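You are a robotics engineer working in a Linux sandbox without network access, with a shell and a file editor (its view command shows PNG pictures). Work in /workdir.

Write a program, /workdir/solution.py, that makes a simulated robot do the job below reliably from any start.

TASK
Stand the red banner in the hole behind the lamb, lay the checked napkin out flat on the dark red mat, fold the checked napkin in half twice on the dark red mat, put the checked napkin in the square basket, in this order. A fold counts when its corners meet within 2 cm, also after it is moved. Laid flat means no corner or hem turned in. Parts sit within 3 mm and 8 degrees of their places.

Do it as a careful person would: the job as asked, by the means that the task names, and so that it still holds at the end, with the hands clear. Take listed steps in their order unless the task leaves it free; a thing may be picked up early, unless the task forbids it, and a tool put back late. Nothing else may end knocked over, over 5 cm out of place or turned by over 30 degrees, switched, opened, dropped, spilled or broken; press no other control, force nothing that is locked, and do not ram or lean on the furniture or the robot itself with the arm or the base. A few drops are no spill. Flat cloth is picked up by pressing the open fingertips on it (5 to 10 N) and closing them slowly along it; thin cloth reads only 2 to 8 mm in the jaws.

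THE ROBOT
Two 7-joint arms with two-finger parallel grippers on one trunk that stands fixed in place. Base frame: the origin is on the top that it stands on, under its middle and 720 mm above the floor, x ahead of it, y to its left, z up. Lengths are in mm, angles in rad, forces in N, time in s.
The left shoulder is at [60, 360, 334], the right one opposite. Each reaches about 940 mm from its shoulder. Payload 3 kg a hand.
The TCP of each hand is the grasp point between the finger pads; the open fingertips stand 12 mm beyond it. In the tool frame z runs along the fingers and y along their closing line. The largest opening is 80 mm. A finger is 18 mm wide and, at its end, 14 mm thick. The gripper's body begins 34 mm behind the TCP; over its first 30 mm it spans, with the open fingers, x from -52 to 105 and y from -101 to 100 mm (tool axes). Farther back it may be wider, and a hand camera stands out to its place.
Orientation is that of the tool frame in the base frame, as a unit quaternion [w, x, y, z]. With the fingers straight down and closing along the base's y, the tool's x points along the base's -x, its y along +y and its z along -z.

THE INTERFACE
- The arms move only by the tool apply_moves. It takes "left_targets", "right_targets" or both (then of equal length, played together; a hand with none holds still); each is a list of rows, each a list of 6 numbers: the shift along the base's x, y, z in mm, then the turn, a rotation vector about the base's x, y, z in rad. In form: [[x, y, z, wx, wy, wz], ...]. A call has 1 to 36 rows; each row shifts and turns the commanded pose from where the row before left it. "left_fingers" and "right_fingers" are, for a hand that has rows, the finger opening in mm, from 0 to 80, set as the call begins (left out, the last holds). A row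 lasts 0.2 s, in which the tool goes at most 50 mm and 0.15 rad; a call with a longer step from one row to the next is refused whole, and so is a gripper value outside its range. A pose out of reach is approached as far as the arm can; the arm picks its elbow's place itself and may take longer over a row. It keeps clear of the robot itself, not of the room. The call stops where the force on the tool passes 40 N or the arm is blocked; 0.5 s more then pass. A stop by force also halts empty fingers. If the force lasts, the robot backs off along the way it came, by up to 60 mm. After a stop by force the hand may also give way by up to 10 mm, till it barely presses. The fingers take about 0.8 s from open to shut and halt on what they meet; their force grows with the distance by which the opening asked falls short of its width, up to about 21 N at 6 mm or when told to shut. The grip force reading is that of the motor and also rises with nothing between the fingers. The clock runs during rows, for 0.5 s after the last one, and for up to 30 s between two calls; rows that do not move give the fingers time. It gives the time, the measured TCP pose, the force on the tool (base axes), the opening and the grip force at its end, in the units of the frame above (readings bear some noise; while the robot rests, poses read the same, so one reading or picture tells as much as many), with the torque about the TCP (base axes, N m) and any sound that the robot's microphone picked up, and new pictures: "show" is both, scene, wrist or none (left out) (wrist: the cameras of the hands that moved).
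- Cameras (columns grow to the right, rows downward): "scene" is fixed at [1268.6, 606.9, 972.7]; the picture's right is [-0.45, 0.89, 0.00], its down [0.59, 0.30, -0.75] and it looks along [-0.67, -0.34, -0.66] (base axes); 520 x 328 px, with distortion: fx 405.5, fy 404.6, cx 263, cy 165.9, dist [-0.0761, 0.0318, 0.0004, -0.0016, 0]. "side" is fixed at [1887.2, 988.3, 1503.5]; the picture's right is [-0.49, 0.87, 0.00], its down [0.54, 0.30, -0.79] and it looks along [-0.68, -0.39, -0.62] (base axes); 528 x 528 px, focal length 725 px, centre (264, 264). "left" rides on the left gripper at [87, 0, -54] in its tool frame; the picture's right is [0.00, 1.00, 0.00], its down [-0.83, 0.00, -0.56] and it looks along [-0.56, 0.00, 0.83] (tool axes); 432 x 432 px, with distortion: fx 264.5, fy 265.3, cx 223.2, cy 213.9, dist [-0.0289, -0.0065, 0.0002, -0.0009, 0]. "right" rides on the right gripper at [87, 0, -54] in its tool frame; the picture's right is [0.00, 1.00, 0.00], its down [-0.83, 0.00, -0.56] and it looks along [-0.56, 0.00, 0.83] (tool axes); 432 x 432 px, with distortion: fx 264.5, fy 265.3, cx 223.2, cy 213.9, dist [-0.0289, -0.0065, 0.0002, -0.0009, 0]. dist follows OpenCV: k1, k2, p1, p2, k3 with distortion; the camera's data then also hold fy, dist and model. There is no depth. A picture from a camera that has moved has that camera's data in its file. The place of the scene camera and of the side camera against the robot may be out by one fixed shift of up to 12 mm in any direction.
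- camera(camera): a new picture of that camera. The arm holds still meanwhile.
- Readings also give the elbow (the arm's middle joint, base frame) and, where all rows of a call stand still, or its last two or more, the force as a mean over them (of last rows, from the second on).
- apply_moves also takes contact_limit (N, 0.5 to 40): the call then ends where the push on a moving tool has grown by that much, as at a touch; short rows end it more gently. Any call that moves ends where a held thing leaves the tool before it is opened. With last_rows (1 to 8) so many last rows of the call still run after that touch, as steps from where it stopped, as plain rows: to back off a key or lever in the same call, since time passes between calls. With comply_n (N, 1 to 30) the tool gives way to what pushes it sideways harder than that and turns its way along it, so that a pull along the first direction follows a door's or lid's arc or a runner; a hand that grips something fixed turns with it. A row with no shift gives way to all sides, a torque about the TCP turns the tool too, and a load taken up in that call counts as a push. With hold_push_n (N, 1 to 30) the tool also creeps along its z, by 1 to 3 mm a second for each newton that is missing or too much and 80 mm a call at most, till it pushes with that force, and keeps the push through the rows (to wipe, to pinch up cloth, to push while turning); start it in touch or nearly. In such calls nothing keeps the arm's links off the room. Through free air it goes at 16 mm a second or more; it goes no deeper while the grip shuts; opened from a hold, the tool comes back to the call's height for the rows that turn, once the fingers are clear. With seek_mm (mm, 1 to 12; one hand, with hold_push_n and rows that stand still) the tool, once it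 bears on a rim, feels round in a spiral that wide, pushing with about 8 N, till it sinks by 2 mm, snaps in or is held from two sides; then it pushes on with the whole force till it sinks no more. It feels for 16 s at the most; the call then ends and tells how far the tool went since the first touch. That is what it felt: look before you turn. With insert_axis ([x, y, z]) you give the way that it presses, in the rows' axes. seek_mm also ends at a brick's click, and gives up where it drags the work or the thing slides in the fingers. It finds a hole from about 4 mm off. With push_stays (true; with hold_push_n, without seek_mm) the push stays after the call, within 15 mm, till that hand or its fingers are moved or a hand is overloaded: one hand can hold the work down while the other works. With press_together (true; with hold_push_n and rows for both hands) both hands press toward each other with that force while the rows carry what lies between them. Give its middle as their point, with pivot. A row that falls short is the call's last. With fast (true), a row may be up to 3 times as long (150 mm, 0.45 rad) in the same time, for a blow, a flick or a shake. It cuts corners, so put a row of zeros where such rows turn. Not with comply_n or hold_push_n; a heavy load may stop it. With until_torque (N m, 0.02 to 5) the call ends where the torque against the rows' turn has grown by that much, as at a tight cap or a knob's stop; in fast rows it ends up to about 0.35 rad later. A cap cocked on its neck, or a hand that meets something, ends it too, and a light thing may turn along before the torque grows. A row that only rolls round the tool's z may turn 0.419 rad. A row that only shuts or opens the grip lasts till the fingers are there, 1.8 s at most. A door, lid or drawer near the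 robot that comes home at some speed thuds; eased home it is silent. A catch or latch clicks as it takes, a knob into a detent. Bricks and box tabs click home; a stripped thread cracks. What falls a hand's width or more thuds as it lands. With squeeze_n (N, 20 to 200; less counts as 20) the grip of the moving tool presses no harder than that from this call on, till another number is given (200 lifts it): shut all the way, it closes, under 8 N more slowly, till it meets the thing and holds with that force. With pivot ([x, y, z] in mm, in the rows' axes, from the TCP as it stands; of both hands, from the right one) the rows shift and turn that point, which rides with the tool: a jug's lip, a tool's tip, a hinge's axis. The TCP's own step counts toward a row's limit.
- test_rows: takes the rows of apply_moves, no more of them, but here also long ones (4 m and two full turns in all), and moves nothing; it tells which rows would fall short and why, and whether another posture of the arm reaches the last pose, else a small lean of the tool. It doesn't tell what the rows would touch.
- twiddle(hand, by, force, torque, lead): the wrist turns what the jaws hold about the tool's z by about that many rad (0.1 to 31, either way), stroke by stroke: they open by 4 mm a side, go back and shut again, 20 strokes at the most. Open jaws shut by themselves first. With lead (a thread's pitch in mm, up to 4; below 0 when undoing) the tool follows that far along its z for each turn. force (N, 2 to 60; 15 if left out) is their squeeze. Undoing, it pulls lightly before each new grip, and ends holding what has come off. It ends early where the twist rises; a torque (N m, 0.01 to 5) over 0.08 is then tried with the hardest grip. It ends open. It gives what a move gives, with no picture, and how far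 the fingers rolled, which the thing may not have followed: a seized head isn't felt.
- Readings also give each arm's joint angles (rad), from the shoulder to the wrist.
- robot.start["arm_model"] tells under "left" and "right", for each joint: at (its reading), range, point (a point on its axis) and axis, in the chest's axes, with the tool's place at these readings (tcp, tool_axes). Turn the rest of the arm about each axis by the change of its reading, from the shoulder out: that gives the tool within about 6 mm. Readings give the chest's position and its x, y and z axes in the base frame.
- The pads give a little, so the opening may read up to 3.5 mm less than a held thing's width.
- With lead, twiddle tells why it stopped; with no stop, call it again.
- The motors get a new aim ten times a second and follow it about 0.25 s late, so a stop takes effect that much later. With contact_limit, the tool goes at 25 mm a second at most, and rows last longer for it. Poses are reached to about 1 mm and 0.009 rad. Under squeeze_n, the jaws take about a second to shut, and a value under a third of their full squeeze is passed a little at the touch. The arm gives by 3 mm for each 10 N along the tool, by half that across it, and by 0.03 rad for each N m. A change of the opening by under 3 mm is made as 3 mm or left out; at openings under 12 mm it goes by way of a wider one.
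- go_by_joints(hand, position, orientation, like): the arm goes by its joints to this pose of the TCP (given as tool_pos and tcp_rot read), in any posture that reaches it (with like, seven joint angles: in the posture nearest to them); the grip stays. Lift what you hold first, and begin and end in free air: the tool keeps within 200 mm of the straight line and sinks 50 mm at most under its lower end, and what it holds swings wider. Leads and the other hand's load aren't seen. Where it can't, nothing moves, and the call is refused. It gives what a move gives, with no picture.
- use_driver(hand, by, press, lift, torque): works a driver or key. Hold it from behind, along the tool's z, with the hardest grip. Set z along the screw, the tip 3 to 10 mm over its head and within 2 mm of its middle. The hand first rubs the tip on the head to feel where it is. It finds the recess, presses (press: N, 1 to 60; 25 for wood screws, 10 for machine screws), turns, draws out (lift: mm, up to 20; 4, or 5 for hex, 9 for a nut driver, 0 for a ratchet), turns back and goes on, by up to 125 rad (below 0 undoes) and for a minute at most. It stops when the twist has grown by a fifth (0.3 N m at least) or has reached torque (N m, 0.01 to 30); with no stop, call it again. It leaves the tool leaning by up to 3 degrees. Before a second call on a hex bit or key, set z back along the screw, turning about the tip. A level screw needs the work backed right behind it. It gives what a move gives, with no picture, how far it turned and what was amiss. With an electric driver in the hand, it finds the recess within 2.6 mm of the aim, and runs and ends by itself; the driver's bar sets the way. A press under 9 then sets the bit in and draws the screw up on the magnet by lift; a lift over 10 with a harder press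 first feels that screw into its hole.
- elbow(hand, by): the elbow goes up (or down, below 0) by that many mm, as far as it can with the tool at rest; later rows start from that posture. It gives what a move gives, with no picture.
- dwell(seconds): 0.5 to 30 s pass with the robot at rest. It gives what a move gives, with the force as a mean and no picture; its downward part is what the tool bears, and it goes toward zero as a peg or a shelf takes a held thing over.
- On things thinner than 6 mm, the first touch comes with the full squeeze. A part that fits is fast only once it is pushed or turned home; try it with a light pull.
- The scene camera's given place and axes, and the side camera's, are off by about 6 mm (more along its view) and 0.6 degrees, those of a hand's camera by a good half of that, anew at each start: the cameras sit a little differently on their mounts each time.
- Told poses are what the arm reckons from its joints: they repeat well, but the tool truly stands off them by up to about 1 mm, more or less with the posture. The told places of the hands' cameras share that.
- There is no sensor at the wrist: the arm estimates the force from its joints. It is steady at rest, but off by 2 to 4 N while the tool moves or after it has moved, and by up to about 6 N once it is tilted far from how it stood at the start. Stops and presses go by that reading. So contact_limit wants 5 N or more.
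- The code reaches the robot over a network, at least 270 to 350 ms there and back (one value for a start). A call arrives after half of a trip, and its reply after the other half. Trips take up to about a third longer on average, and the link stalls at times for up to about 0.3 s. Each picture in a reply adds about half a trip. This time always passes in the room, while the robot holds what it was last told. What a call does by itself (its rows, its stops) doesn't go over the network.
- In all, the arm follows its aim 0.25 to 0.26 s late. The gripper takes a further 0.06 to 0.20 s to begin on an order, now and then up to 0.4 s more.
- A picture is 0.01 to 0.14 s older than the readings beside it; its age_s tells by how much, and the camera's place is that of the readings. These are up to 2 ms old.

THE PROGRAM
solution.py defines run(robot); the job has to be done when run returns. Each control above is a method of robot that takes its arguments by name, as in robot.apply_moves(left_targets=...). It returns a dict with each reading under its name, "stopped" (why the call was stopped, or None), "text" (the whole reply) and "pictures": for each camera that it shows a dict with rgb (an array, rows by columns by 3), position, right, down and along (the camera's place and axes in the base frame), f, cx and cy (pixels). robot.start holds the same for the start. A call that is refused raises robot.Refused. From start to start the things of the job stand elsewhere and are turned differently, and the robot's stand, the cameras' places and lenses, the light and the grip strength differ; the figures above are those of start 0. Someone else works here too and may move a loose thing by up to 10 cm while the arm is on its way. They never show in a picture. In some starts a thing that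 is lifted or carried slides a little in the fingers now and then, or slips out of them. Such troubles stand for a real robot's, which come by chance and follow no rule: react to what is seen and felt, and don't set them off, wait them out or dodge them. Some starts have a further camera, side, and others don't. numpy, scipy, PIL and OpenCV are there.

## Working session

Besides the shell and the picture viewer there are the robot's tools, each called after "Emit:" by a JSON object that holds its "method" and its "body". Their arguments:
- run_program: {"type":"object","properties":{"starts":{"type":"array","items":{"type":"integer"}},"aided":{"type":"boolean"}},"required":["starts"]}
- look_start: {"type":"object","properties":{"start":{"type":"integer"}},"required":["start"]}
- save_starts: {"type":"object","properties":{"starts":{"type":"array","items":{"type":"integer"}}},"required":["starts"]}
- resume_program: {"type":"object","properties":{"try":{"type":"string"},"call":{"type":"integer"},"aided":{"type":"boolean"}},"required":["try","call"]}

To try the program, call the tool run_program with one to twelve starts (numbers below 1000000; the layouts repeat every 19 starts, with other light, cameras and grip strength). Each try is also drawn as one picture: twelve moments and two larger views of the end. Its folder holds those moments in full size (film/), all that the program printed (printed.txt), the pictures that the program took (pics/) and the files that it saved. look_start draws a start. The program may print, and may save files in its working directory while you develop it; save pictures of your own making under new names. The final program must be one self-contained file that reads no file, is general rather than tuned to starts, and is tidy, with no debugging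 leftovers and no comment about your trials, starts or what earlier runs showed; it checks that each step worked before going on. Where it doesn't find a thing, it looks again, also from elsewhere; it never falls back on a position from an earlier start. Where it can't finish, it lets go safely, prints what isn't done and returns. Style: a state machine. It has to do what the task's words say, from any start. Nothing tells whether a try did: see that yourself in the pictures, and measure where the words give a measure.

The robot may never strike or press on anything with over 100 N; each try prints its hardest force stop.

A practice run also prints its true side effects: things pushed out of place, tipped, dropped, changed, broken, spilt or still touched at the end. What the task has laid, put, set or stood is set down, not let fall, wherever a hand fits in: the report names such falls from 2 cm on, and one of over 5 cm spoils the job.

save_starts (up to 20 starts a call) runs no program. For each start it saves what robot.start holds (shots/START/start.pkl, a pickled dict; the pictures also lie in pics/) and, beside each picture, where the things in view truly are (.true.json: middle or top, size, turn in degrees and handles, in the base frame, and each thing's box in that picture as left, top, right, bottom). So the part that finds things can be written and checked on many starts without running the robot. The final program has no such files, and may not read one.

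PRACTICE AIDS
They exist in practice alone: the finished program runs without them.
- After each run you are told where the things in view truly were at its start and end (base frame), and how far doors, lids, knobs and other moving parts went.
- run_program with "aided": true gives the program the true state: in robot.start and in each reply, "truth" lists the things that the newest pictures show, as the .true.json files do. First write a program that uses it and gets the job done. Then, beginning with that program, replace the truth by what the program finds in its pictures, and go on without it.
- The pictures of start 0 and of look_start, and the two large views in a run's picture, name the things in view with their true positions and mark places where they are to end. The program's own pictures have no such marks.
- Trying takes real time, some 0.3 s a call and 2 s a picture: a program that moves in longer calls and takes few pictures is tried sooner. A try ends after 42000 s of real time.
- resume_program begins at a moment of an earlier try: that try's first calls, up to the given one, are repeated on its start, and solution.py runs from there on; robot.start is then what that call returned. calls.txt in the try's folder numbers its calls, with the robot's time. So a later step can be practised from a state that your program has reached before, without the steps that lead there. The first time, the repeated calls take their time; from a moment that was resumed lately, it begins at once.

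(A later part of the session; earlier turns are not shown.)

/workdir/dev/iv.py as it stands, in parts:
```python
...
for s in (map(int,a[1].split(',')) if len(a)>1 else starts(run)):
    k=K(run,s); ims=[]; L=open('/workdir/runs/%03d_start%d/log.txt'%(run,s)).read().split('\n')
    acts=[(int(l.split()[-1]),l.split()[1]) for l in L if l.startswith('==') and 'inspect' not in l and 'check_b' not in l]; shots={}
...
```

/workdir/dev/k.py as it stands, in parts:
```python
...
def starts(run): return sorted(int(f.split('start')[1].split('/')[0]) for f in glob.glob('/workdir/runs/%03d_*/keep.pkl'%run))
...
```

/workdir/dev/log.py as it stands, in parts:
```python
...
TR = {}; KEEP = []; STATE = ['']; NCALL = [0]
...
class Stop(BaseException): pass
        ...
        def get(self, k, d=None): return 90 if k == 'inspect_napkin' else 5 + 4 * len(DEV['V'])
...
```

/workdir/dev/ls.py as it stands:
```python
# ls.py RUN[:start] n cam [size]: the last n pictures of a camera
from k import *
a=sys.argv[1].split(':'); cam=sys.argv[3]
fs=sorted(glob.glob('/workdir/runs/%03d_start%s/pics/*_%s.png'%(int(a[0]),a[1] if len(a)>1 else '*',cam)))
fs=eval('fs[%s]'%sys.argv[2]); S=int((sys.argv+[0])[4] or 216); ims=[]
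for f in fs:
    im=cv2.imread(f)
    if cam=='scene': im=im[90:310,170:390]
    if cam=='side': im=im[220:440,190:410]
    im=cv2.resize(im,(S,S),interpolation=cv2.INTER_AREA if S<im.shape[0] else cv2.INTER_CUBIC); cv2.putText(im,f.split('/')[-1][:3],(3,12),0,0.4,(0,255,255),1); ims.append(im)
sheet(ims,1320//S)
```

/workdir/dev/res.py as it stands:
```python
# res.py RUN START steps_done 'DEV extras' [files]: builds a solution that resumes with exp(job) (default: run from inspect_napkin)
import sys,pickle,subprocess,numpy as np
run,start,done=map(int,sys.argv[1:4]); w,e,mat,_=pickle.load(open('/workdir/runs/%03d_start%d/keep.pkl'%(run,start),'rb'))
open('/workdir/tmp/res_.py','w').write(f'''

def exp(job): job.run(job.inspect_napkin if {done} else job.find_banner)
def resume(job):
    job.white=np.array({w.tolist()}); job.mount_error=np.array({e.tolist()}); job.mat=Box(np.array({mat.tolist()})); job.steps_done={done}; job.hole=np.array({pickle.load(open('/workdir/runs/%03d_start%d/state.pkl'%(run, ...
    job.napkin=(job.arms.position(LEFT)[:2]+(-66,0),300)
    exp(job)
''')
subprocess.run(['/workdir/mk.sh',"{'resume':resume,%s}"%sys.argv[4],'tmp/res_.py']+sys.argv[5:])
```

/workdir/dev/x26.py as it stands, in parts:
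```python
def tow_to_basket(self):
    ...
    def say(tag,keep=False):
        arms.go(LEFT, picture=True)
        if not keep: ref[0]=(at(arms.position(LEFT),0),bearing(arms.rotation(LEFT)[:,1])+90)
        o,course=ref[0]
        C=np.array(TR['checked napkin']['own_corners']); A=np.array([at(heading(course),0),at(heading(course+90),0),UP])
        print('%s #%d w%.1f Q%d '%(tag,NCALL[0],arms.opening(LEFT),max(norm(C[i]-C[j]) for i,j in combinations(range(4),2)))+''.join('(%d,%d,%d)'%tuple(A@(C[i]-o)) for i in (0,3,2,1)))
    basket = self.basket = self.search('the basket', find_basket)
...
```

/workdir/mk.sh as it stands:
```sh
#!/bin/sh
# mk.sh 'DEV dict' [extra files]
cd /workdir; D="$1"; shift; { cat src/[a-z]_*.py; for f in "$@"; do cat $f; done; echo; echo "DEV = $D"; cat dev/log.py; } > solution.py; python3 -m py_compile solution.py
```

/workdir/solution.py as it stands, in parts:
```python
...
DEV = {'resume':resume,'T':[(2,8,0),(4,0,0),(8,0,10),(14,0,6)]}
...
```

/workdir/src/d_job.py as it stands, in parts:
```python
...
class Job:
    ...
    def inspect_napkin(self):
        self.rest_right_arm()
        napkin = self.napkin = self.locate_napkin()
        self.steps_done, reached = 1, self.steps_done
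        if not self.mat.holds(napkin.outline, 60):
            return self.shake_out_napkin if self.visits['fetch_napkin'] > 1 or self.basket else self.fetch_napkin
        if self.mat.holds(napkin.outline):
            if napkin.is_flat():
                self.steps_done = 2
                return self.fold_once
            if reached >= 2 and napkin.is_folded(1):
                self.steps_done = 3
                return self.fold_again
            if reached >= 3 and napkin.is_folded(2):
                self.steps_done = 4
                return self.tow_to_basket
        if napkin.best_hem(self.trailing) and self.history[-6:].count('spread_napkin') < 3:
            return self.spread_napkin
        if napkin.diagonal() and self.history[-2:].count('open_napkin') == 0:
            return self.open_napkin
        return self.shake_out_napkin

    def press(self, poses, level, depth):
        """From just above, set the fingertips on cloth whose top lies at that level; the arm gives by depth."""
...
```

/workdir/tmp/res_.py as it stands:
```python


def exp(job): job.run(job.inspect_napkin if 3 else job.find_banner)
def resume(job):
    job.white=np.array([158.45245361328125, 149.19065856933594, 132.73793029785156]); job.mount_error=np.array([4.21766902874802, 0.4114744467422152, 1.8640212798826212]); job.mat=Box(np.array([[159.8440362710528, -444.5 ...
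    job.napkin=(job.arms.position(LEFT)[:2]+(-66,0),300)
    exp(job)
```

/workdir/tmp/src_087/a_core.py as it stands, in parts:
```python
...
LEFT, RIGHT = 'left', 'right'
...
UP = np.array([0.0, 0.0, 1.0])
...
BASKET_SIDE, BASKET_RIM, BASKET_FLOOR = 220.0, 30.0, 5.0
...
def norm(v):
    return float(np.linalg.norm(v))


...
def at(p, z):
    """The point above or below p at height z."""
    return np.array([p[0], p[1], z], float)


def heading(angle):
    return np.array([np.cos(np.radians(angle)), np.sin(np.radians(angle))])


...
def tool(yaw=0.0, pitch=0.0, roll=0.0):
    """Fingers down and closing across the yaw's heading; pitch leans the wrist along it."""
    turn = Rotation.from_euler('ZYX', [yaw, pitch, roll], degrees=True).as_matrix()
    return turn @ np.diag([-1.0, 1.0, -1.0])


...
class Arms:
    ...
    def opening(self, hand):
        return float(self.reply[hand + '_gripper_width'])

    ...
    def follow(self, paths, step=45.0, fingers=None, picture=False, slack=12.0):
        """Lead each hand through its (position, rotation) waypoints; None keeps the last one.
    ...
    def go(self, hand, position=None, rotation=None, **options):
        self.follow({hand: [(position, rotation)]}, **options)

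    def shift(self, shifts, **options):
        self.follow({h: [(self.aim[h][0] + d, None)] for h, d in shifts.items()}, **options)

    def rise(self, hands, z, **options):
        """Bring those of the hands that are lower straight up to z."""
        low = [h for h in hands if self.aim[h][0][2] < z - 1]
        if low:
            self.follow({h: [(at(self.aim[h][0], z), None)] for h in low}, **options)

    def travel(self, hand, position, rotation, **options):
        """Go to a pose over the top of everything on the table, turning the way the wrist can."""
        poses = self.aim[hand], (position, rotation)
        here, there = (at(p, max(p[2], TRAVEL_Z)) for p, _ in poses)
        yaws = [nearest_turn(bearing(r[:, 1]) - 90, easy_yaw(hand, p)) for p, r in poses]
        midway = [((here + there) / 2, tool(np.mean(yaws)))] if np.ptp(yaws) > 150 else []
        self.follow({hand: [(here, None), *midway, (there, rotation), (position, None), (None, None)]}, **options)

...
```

Emit:
{"method": "resume_program", "body": {"try": "090_start169", "call": 115, "aided": true}}

```text
start 169: the program ran to its end; ended at 370 s after 29 calls; force stops 1, the hardest at 54 N; side effects: napkin basket is still touched; picture: runs/092_start169/film.png
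truly, at the start (base frame, mm): plaster lamb middle [267.0, 217.0, 40.0], turned -179.0 degrees; easter banner middle [392.0, 206.0, 73.0], turned -73.0 degrees; checked napkin middle [599.0, 322.0, 11.0], its own corners [[504.0, 440.0, 1.0], [507.0, 224.0, 1.0], [690.0, 192.0, 1.0], [683.0, 427.0, 1.0]], 48% lying open; dark red mat top [424.0, -152.0, 4.0], turned -92.0 degrees; square basket top [361.0, 413.0, 5.0], turned -90.0 degrees; square basket middle [361.0, 413.0, 15.0], turned -90.0 degrees; banner block middle [383.0, 232.0, 12.0], turned -73.0 degrees; dye bowl middle [290.0, 750.0, 80.0], turned 0.0 degrees; dark red mat middle [424.0, -152.0, 2.0], turned -92.0 degrees; white egg middle [546.0, 742.0, 71.0], turned 0.0 degrees
truly, at the end (base frame, mm): plaster lamb middle [267.0, 217.0, 40.0], turned -179.0 degrees; easter banner middle [335.0, 204.0, 71.0], turned -30.0 degrees; checked napkin middle [361.0, 410.0, 10.0], its own corners [[287.0, 349.0, 11.0], [293.0, 340.0, 31.0], [289.0, 347.0, 13.0], [289.0, 347.0, 9.0]], 26% lying open; dark red mat top [424.0, -152.0, 4.0], turned -92.0 degrees; square basket top [361.0, 414.0, 5.0], turned -90.0 degrees; square basket middle [361.0, 414.0, 15.0], turned -90.0 degrees; banner block middle [383.0, 232.0, 12.0], turned -73.0 degrees; small t-shirt middle [369.0, -584.0, 52.0], its own corners (two of the hem, then the upper outer ends) [[479.0, -559.0, 55.0], [476.0, -634.0, 49.0], [397.0, -651.0, 51.0], [400.0, -521.0, 52.0]], the middle of its top edge [480.0, -582.0, 51.0], 29% lying open; folded t-shirt middle [376.0, -582.0, 31.0], turned -89.0 degrees; folded t-shirt middle [387.0, -589.0, 10.0], turned -91.0 degrees; dye bowl middle [290.0, 750.0, 80.0], turned 0.0 degrees; dark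 red mat middle [424.0, -152.0, 2.0], turned -92.0 degrees
start w0 Q27 (12,-7,9)(15,12,6)(14,16,14)(16,16,21)
  shut w8 Q24 (12,3,11)(12,4,6)(12,4,11)(15,10,29)
(2, 8, 0) w44 Q22 (12,-3,11)(14,9,6)(14,12,13)(16,13,25)
  shut w2 Q30 (11,5,10)(13,5,8)(13,5,12)(14,12,38)
(4, 0, 0) w44 Q23 (15,12,10)(16,15,8)(16,16,12)(15,23,30)
  shut w3 Q29 (14,17,10)(12,18,8)(12,18,12)(13,25,36)
(8, 0, 10) w44 Q23 (25,20,12)(23,21,9)(24,22,13)(24,30,31)
in resume
    exp(job)
    ~~~^^^^^
  File "solution.py", line 1199, in exp
    self.press({LEFT:(place,R)},BASKET_FLOOR,0.5)
    ~~~~~~~~~~^^^^^^^^^^^^^^^^^^^^^^^^^^^^^^^^^^^
  File "solution.py", line 986, in press
    arms.follow(paths, step=[16, 2.5, 0.8, 1])
    ~~~~~~~~~~~^^^^^^^^^^^^^^^^^^^^^^^^^^^^^^^
  File "solution.py", line 181, in follow
    self.send({h: r[first:last] for h, r in rows.items()}, None if first else fingers, **options)
    ~~~~~~~~~^^^^^^^^^^^^^^^^^^^^^^^^^^^^^^^^^^^^^^^^^^^^^^^^^^^^^^^^^^^^^^^^^^^^^^^^^^^^^^^^^^^^
  File "solution.py", line 1230, in send
    try: _send(self, rows, fingers, **o)
         ~~~~~^^^^^^^^^^^^^^^^^^^^^^^^^^
  File "solution.py", line 156, in send
    raise kind(self.reply['stopped'].split(';')[0])
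<run_path>.Setback: stopped in row 4 (left hand): the force on the tool passed its limit at 54 N (the readings are from after the stop)

t=370 real 82
```

```bash
cd /workdir/dev; python3 ls.py 92 -10: left 260
```

```text
(no output)
```

View /workdir/tmp/m.png

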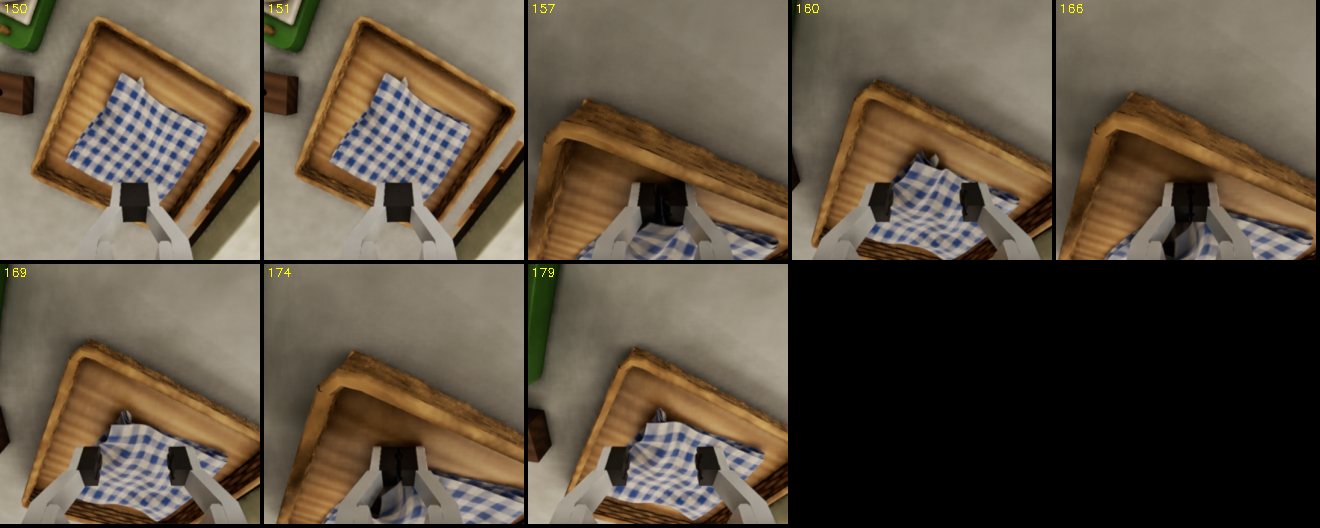

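```bash
cd /workdir; cat > dev/x28.py <<'E'

def exp(self):
    arms = self.arms; STATE[0]='x'
    course=208; out=heading(course); side=heading(course+90); O=np.array(DEV.get('O',(300,378.)))
    def CC():
        return np.array(TR['checked napkin']['own_corners'])
    def say(tag):
        arms.go(LEFT, picture=True); C=CC(); A=np.array([at(out,0),at(side,0),UP])
        print('%s w%.0f Q%d top%d '%(tag,arms.opening(LEFT),max(norm(C[i]-C[j]) for i,j in combinations(range(4),2)),TR['checked napkin']['top_z'])+''.join('(%d,%d,%d)'%tuple(A@(C[i]-at(O,0))) for i in (0,3,2,1)))
    say('start'); R=tool(course-180,5)
    for op,*a in DEV['T']:
        if op=='t':
            bite,w,tug=a
            C=CC()[:,:2]; place=out*((C@out).max()-bite)+side*((C@side).max()+(C@side).min())/2
            arms.follow({LEFT:[(at(place,60),R)]*3},fingers=48)
            self.press({LEFT:(place,R)},BASKET_FLOOR,-0.3)
            arms.follow({LEFT:[(None,None)]*4},fingers=w)
            if tug: arms.shift({LEFT:at(tug*out,2)},step=3)
            with suppress(Slipped): arms.follow({LEFT:[(None,None)]*3},fingers=30)
            arms.rise([LEFT],66,step=15)
        else:
            w,path=a
            arms.follow({LEFT:[(at(O+path[0][0]*out,66),R)]*4},fingers=w)
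            arms.follow({LEFT:[(at(O+u*out,z),R) for u,z in path]+[(None,None)]},step=4)
            arms.rise([LEFT],66,step=15)
        say(op+str(a).replace(' ',''))
    arms.go(LEFT, at(O-70*out, 140), tool(28, 20), step=15); say('end')
E
python3 dev/res.py 88 169 3 "'T':[('p',14,[(-35,22)]),('p',14,[(-15,22)]),('p',14,[(-8,40),(3,22)]),('p',0,[(5,40),(16,22)]),('t',6,0,0),('p',14,[(-10,22)]),('p',0,[(0,40),(14,22)])]" dev/x28.py
```

```text
(no output)
```

Emit:
{"method": "resume_program", "body": {"try": "090_start169", "call": 110, "aided": true}}

```text
start 169: the program ran to its end; ended at 370 s after 34 calls; force stops 0; side effects: none; picture: runs/093_start169/film.png
truly, at the start (base frame, mm): plaster lamb middle [267.0, 217.0, 40.0], turned -179.0 degrees; easter banner middle [392.0, 206.0, 73.0], turned -73.0 degrees; checked napkin middle [599.0, 322.0, 11.0], its own corners [[504.0, 440.0, 1.0], [507.0, 224.0, 1.0], [690.0, 192.0, 1.0], [683.0, 427.0, 1.0]], 48% lying open; dark red mat top [424.0, -152.0, 4.0], turned -92.0 degrees; square basket top [361.0, 413.0, 5.0], turned -90.0 degrees; square basket middle [361.0, 413.0, 15.0], turned -90.0 degrees; banner block middle [383.0, 232.0, 12.0], turned -73.0 degrees; dye bowl middle [290.0, 750.0, 80.0], turned 0.0 degrees; dark red mat middle [424.0, -152.0, 2.0], turned -92.0 degrees; white egg middle [546.0, 742.0, 71.0], turned 0.0 degrees
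truly, at the end (base frame, mm): plaster lamb middle [267.0, 217.0, 40.0], turned -179.0 degrees; easter banner middle [335.0, 204.0, 71.0], turned -30.0 degrees; checked napkin middle [367.0, 419.0, 9.0], its own corners [[286.0, 365.0, 9.0], [290.0, 353.0, 7.0], [291.0, 354.0, 7.0], [291.0, 354.0, 6.0]], 26% lying open; dark red mat top [424.0, -152.0, 4.0], turned -92.0 degrees; square basket top [361.0, 413.0, 5.0], turned -90.0 degrees; square basket middle [361.0, 413.0, 15.0], turned -90.0 degrees; banner block middle [383.0, 232.0, 12.0], turned -73.0 degrees; small t-shirt middle [369.0, -584.0, 52.0], its own corners (two of the hem, then the upper outer ends) [[479.0, -559.0, 55.0], [476.0, -634.0, 49.0], [397.0, -651.0, 51.0], [400.0, -521.0, 52.0]], the middle of its top edge [480.0, -582.0, 51.0], 29% lying open; folded t-shirt middle [376.0, -582.0, 31.0], turned -89.0 degrees; folded t-shirt middle [387.0, -589.0, 10.0], turned -91.0 degrees; white egg middle [546.0, 742.0, 71.0], turned 0.0 degrees; white egg middle [494.0, 794.0, 71.0], turned 0.0 degrees; dark red mat middle [424.0, -152.0, 2.0], turned -92.0 degrees; boiled egg tray middle [520.0, 820.0, 50.0], turned 90.0 degrees
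start w44 Q34 top38 (14,-8,14)(12,5,15)(10,10,21)(11,15,38)
p[14,[(-35,22)]] w14 Q31 top27 (13,-7,6)(15,13,6)(13,13,14)(14,16,27)
p[14,[(-15,22)]] w14 Q22 top21 (14,-4,11)(17,16,6)(15,14,9)(16,15,21)
p[14,[(-8,40),(3,22)]] w14 Q21 top20 (14,-3,11)(18,17,6)(16,15,8)(20,16,16)
p[0,[(5,40),(16,22)]] w0 Q21 top20 (14,-3,11)(18,17,6)(15,16,7)(20,16,14)
t[6,0,0] w30 Q6 top24 (16,8,11)(15,10,7)(16,9,10)(17,13,13)
p[14,[(-10,22)]] w14 Q12 top20 (18,4,10)(19,16,6)(18,16,7)(20,16,8)
p[0,[(0,40),(14,22)]] w0 Q12 top20 (18,4,9)(19,16,6)(19,16,7)(20,17,7)
end w0 Q12 top20 (18,4,9)(19,16,6)(19,16,7)(20,17,7)
t=370 real 75
```

```bash
cd /workdir/dev; sed -i "s/    if cam=='scene'/    if len(sys.argv)>5: im=im[170:400,108:338]\n    if cam=='scene'/" ls.py; python3 ls.py 93 -9: left 260 crop
```

```text
(no output)
```

View /workdir/tmp/m.png

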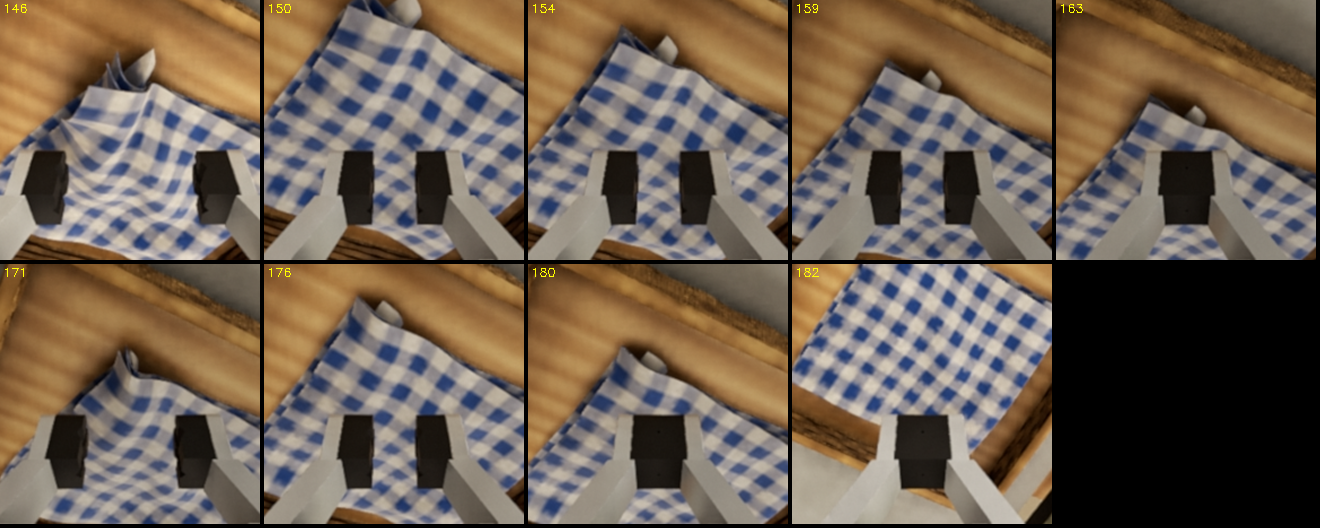

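```bash
cd /workdir/dev; python3 iv.py 88:166,168,177 250; sed -n '/== fetch/,$p' ../runs/088_start166/log.txt | cut -c1-200; grep "seen\|nap " ../runs/088_start177/log.txt | cut -c1-190 | tail -8;  grep "seen\|nap " ../runs/088_start168/log.txt | cut -c1-190 | sed -n 5,8p
```

```text
== fetch_napkin after call 22
  #23 t65 l [677.8, 238.8, 200.1] F[0, 2, 0] w49.8 
  #24 t67 l [679.0, 238.6, 51.1] F[-2, 0, 1] w49.8 
  #25 t68 l [678.2, 239.1, 51.0] F[-2, 0, 0] w49.8 
  #26 t71 l [678.0, 237.5, 13.7] F[-2, 1, 6] w49.8 
  #27 t74 l [678.6, 237.6, 13.8] F[-1, 0, 4] w1.4 
  #28 t76 l [677.3, 237.4, 50.4] F[-1, 0, -1] w1.4 
  #29 t82 l [379.6, -240.2, 22.8] F[-1, 0, 1] w1.4 
  #30 t84 l [379.7, -240.1, 22.6] F[-2, 0, 0] w29.4 
== inspect_napkin after call 30
  #31 t88 l [546.9, -107.5, 327.1] F[0, -1, -1] w80.1 
      nap 562,41,5 443,-6,5 384,-297,12 578,-191,5 top32 open0.65 d01,23,03,12,02,13=[128, 221, 233, 297, 382, 229]
   seen share 0.627 box [232. 323.] sides [(234, 6, 101), (209, 8, 77), (311, 29, 93), (222, 27, 54)] corners [[577.0, -194.0], [563.0, 40.0], [356.0, 8.0], [382.0, -302.0]]
      nap 582,231,5 363,166,5 366,-86,12 587,-64,5 top37 open0.76 d01,23,03,12,02,13=[228, 222, 295, 252, 384, 321]
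   seen share 0.727 box [246. 312.] sides [(297, 8, 91), (186, 6, 77), (300, 41, 121), (227, 16, 52)] corners [[586.0, -66.0], [584.0, 231.0], [399.0, 209.0], [361.0, -89.0]]
      nap 629,121,5 330,115,6 333,-182,5 628,-170,5 top21 open0.98 d01,23,03,12,02,13=[299, 295, 291, 297, 424, 412]
   seen share 0.941 box [304. 308.] sides [(291, 22, 93), (299, 9, 81), (301, 9, 84), (295, 8, 89)] corners [[627.0, -172.0], [630.0, 119.0], [331.0, 116.0], [332.0, -186.0]]
      nap 618,109,5 317,92,6 320,-176,5 612,-191,5 top24 open0.93 d01,23,03,12,02,13=[301, 292, 300, 268, 412, 409]
   seen share 0.895 box [300. 299.] sides [(301, 4, 92), (301, 10, 78), (269, 9, 83), (294, 7, 90)] corners [[611.0, -194.0], [618.0, 107.0], [318.0, 92.0], [318.0, -177.0]]
      nap 636,121,5 336,117,6 331,-175,5 625,-174,5 top19 open0.98 d01,23,03,12,02,13=[300, 294, 295, 292, 425, 410]
   seen share 0.940 box [302. 311.] sides [(295, 21, 93), (300, 9, 78), (295, 6, 85), (296, 10, 87)] corners [[625.0, -176.0], [637.0, 119.0], [336.0, 117.0], [329.0, -178.0]]
      nap 628,112,5 334,102,16 333,-196,11 626,-185,5 top19 open1.00 d01,23,03,12,02,13=[294, 293, 297, 298, 427, 410]
   seen share 0.943 box [302. 310.] sides [(296, 18, 89), (298, 10, 79), (302, 6, 80), (295, 7, 87)] corners [[625.0, -185.0], [628.0, 111.0], [329.0, 105.0], [330.0, -197.0]]
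      nap 629,99,5 332,96,14 321,-200,6 614,-198,5 top20 open0.97 d01,23,03,12,02,13=[297, 293, 297, 296, 429, 407]
   seen share 0.929 box [309. 299.] sides [(297, 6, 94), (300, 11, 78), (299, 7, 79), (291, 12, 92)] corners [[612.0, -198.0], [628.0, 98.0], [328.0, 99.0], [322.0, -200.0]]
```

View /workdir/tmp/m.png

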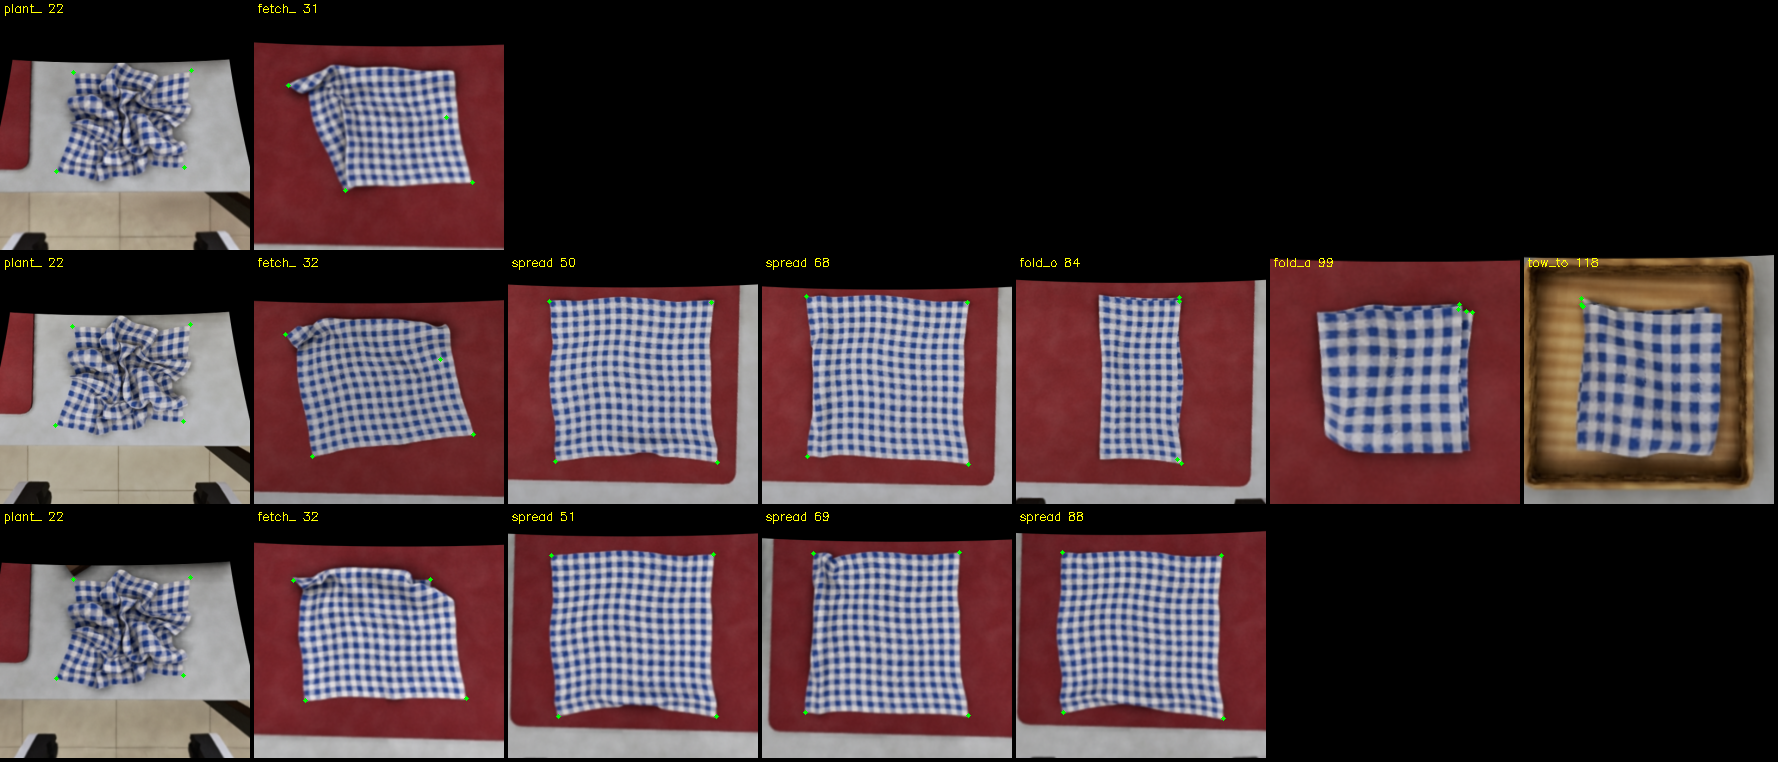

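```bash
cd /workdir/dev; python3 iv.py 87:155,165 250; cat > fl.py <<'E'
# fl.py RUN...: state after each fetch and spread
from k import *
for run in sys.argv[1:]:
  for s in starts(int(run)):
    L=open('/workdir/runs/%03d_start%d/log.txt'%(int(run),s)).read().split('\n'); act=''; out=[]
    for l in L:
        if l.startswith('==') and 'inspect' not in l: act=l.split()[1]
        if ' nap ' in l: nap=l.split()
        if 'seen share' in l and act[:4]=='spre' and nap[1][0] not in 'HQ':
            S=eval(l[l.index('sides')+6:l.index('corners')]); out.append('%s z%s b%s'%(nap[6][4:],','.join(c.split(',')[2] for c in nap[1:5]),','.join(str(x[1]) for x in S)))
        if 'seen share' in l and act=='fold_once': out.append('H'+nap[-1])
    print(s,L[0][5:] if L[0][:4]=='PARS' else '',' | '.join(out))
E
python3 fl.py 87 88
```

```text
154 {ir:15,on:4} 0.99 z5,5,5,5 b8,10,6,7 | H(-6,-3,0)
155 {ir:15,on:0,h:25} 0.99 z5,24,5,5 b9,10,11,9 | H(-12,13,-23)
156 {ir:22,on:4,h:25} 0.99 z5,5,5,5 b9,11,10,8 | H(-3,-3,-1)
157 {ir:22,on:0} 0.99 z5,11,5,5 b22,9,7,8 | 0.97 z5,6,5,5 b5,11,7,15 | 1.00 z5,7,5,5 b7,9,5,5 | H(-6,-1,-3)
158 {ir:15,on:4} 1.00 z5,9,5,5 b19,8,7,8 | 0.97 z5,8,5,5 b9,10,11,18 | 1.00 z5,8,5,5 b8,11,7,5 | H(-3,-1,-2)
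159 {ir:15,on:0,h:25} 1.00 z5,5,5,5 b9,11,7,8 | H(-5,-2,-1)
160 {ir:22,on:4,h:25} 1.00 z5,5,5,5 b9,11,9,7 | H(-3,-1,0)
161 {ir:22,on:0} 0.99 z5,8,5,5 b21,9,7,7 | 0.97 z5,7,5,5 b7,11,8,13 | H(-6,-4,0)
162 {ir:15,on:4} 1.00 z5,5,9,5 b8,10,8,6 | H(-4,-1,-1)
163 {ir:15,on:0,h:25} 1.00 z5,5,5,5 b9,10,8,7 | H(-4,-2,-1)
164 {ir:22,on:4,h:25} 0.99 z5,5,5,5 b9,10,7,8 | H(-5,-1,-1)
165 {ir:22,on:0} 1.00 z5,26,5,5 b9,7,15,6 | H(-35,-10,-19)
166 {ir:16,on:2} 
167 {ir:22,on:2} 1.00 z5,16,5,5 b8,11,8,7 | H(-8,1,-11)
168 {ir:19,on:-2} 1.00 z5,16,11,5 b18,10,6,7 | 0.97 z5,14,6,5 b6,11,7,12 | H(-7,-1,-10)
169 {ir:16,on:2} 1.00 z5,6,5,5 b8,10,8,6 | H(-4,-1,-2)
170 {ir:22,on:2} 1.00 z5,5,5,5 b9,10,8,6 | H(-8,-2,0)
171 {ir:19,on:-2} 0.99 z5,5,12,5 b8,10,8,7 | H(-3,-3,-2)
172 {ir:16,on:2} 0.99 z5,5,5,5 b8,10,8,6 | H(-6,-1,0)
173 {ir:22,on:2} 1.00 z5,5,5,5 b9,10,7,7 | H(-6,-1,-1)
174 {ir:19,on:-2} 1.00 z5,5,5,5 b9,10,8,5 | H(-6,-4,0)
175 {ir:16,on:2} 0.99 z5,5,5,5 b9,11,7,8 | H(-5,0,-1)
176 {ir:22,on:2} 1.00 z5,5,5,5 b7,9,8,8 | H(-4,-1,-1)
177 {ir:19,on:-2} 0.98 z5,6,5,5 b22,9,9,8 | 0.93 z5,6,5,5 b4,10,9,7 | 0.98 z5,6,5,5 b21,9,6,10
```

View /workdir/tmp/m.png

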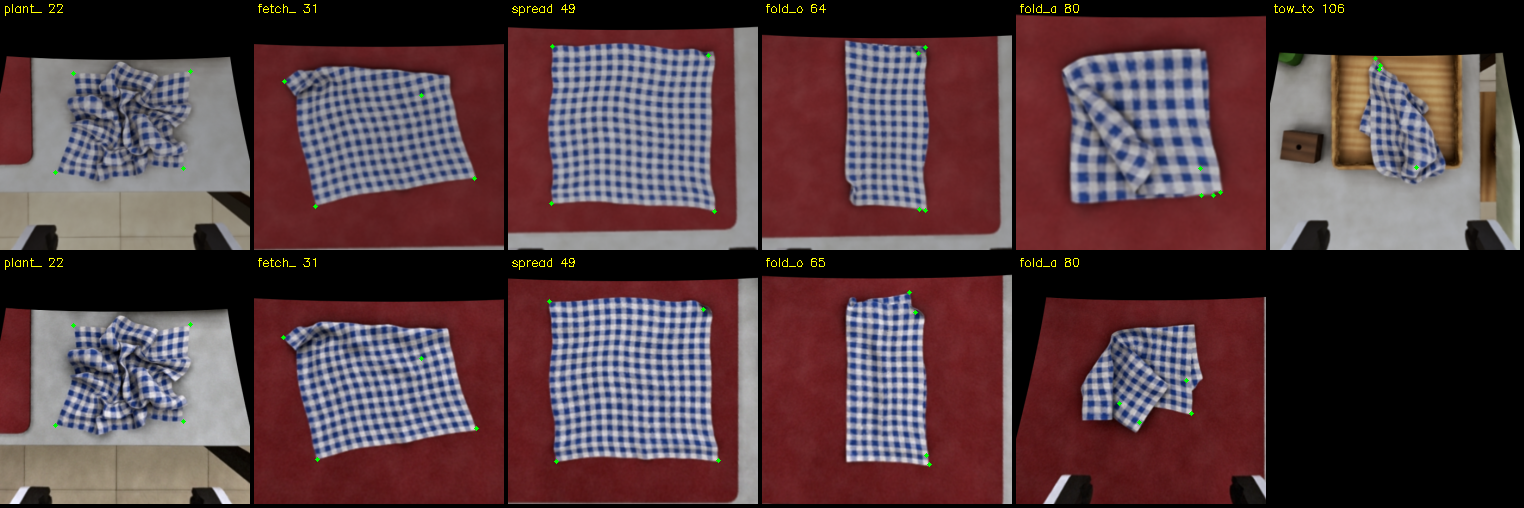

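```bash
cd /workdir; cat > dev/x29.py <<'E'

def exp(self):
    arms = self.arms; STATE[0]='x'
    arms.travel(RIGHT,np.array([560,150,200.]),tool(90,0))
    with suppress(Setback): arms.follow({RIGHT:[((560,215,150),tool(-75+180,62))]})
    DEV['pics']=['x']
    B=np.array([361,413.]); 
    for d,z,*e in DEV['P']:
        arms.follow({LEFT:[(at(B+d*heading(28)+(e[0] if e else 0)*heading(118),z),tool(28,5))],RIGHT:[(None,None)]},step=10)
        print(d,TR['square basket']['centre'][:2],end=' ')
E
python3 dev/res.py 83 144 3 "'P':[(165,70),(120,70),(90,70),(65,66),(40,62),(15,56),(-10,50),(-50,36)]" dev/x29.py
```

```text
(no output)
```

Emit:
{"method": "resume_program", "body": {"try": "083_start144", "call": 94, "aided": true}}

```text
start 144: the program ran to its end; ended at 305 s after 10 calls; force stops 0; side effects: checked napkin is still touched; picture: runs/094_start144/film.png
truly, at the start (base frame, mm): plaster lamb middle [214.0, 226.0, 40.0], turned 154.0 degrees; easter banner middle [355.0, 222.0, 73.0], turned -94.0 degrees; checked napkin middle [599.0, 322.0, 11.0], its own corners [[504.0, 440.0, 1.0], [507.0, 224.0, 1.0], [690.0, 192.0, 1.0], [683.0, 427.0, 1.0]], 48% lying open; dark red mat top [414.0, -150.0, 4.0], turned -90.0 degrees; square basket top [361.0, 413.0, 5.0], turned -90.0 degrees; square basket middle [361.0, 413.0, 15.0], turned -90.0 degrees; white egg middle [546.0, 742.0, 71.0], turned 0.0 degrees; dark red mat middle [414.0, -150.0, 2.0], turned -90.0 degrees; white egg middle [494.0, 794.0, 71.0], turned 0.0 degrees; dye bowl middle [290.0, 750.0, 80.0], turned 0.0 degrees; banner block middle [357.0, 249.0, 12.0], turned -94.0 degrees; boiled egg tray middle [520.0, 820.0, 50.0], turned 90.0 degrees
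truly, at the end (base frame, mm): plaster lamb middle [214.0, 226.0, 40.0], turned 154.0 degrees; checked napkin middle [373.0, 424.0, 18.0], its own corners [[291.0, 375.0, 23.0], [312.0, 386.0, 30.0], [311.0, 386.0, 29.0], [304.0, 381.0, 22.0]], 22% lying open; dark red mat top [414.0, -150.0, 4.0], turned -90.0 degrees; square basket middle [361.0, 413.0, 15.0], turned -90.0 degrees; banner block middle [356.0, 249.0, 12.0], turned -94.0 degrees; dye bowl middle [290.0, 750.0, 80.0], turned 0.0 degrees; dark red mat middle [414.0, -150.0, 2.0], turned -90.0 degrees; white egg middle [546.0, 742.0, 71.0], turned 0.0 degrees; white egg middle [494.0, 794.0, 71.0], turned 0.0 degrees
165 [361.0, 413.0] 120 [361.0, 413.0] 90 [361.0, 413.0] 65 [361.0, 413.0] 40 [361.0, 413.0] 15 [361.0, 413.0] -10 [361.0, 413.0] -50 [361.0, 413.0] t=304 real 104
```

```bash
cd /workdir/dev; python3 ls.py 94 -8: right 326
```

```text
(no output)
```

View /workdir/tmp/m.png

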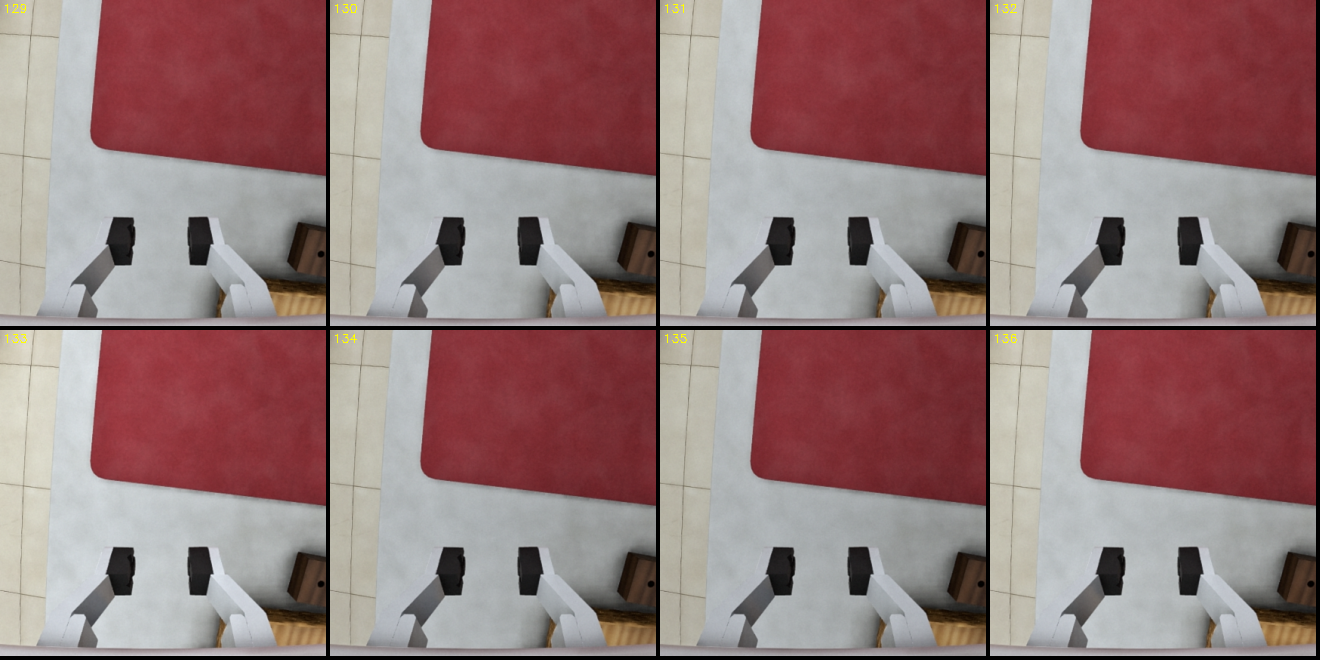

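```bash
cd /workdir/dev; sed -i "s/im=im\[90:310,170:390\]/im=im[130:290,230:390]/" ls.py; python3 ls.py 94 -8: scene 326; grep -h "basket \[" ../runs/087_start158/log.txt ../runs/083_start144/log.txt
```

```text
      square basket [361.0, 613.0, 15.0] -90.0 0 [0.0, 30.0]
      square basket [328.0, 584.0, 15.0] -90.0 0 [0.0, 30.0]
      square basket [361.0, 413.0, 15.0] -90.0 0 [0.0, 30.0]
      square basket [312.0, 377.0, 15.0] -87.0 0 [0.0, 30.0]
```

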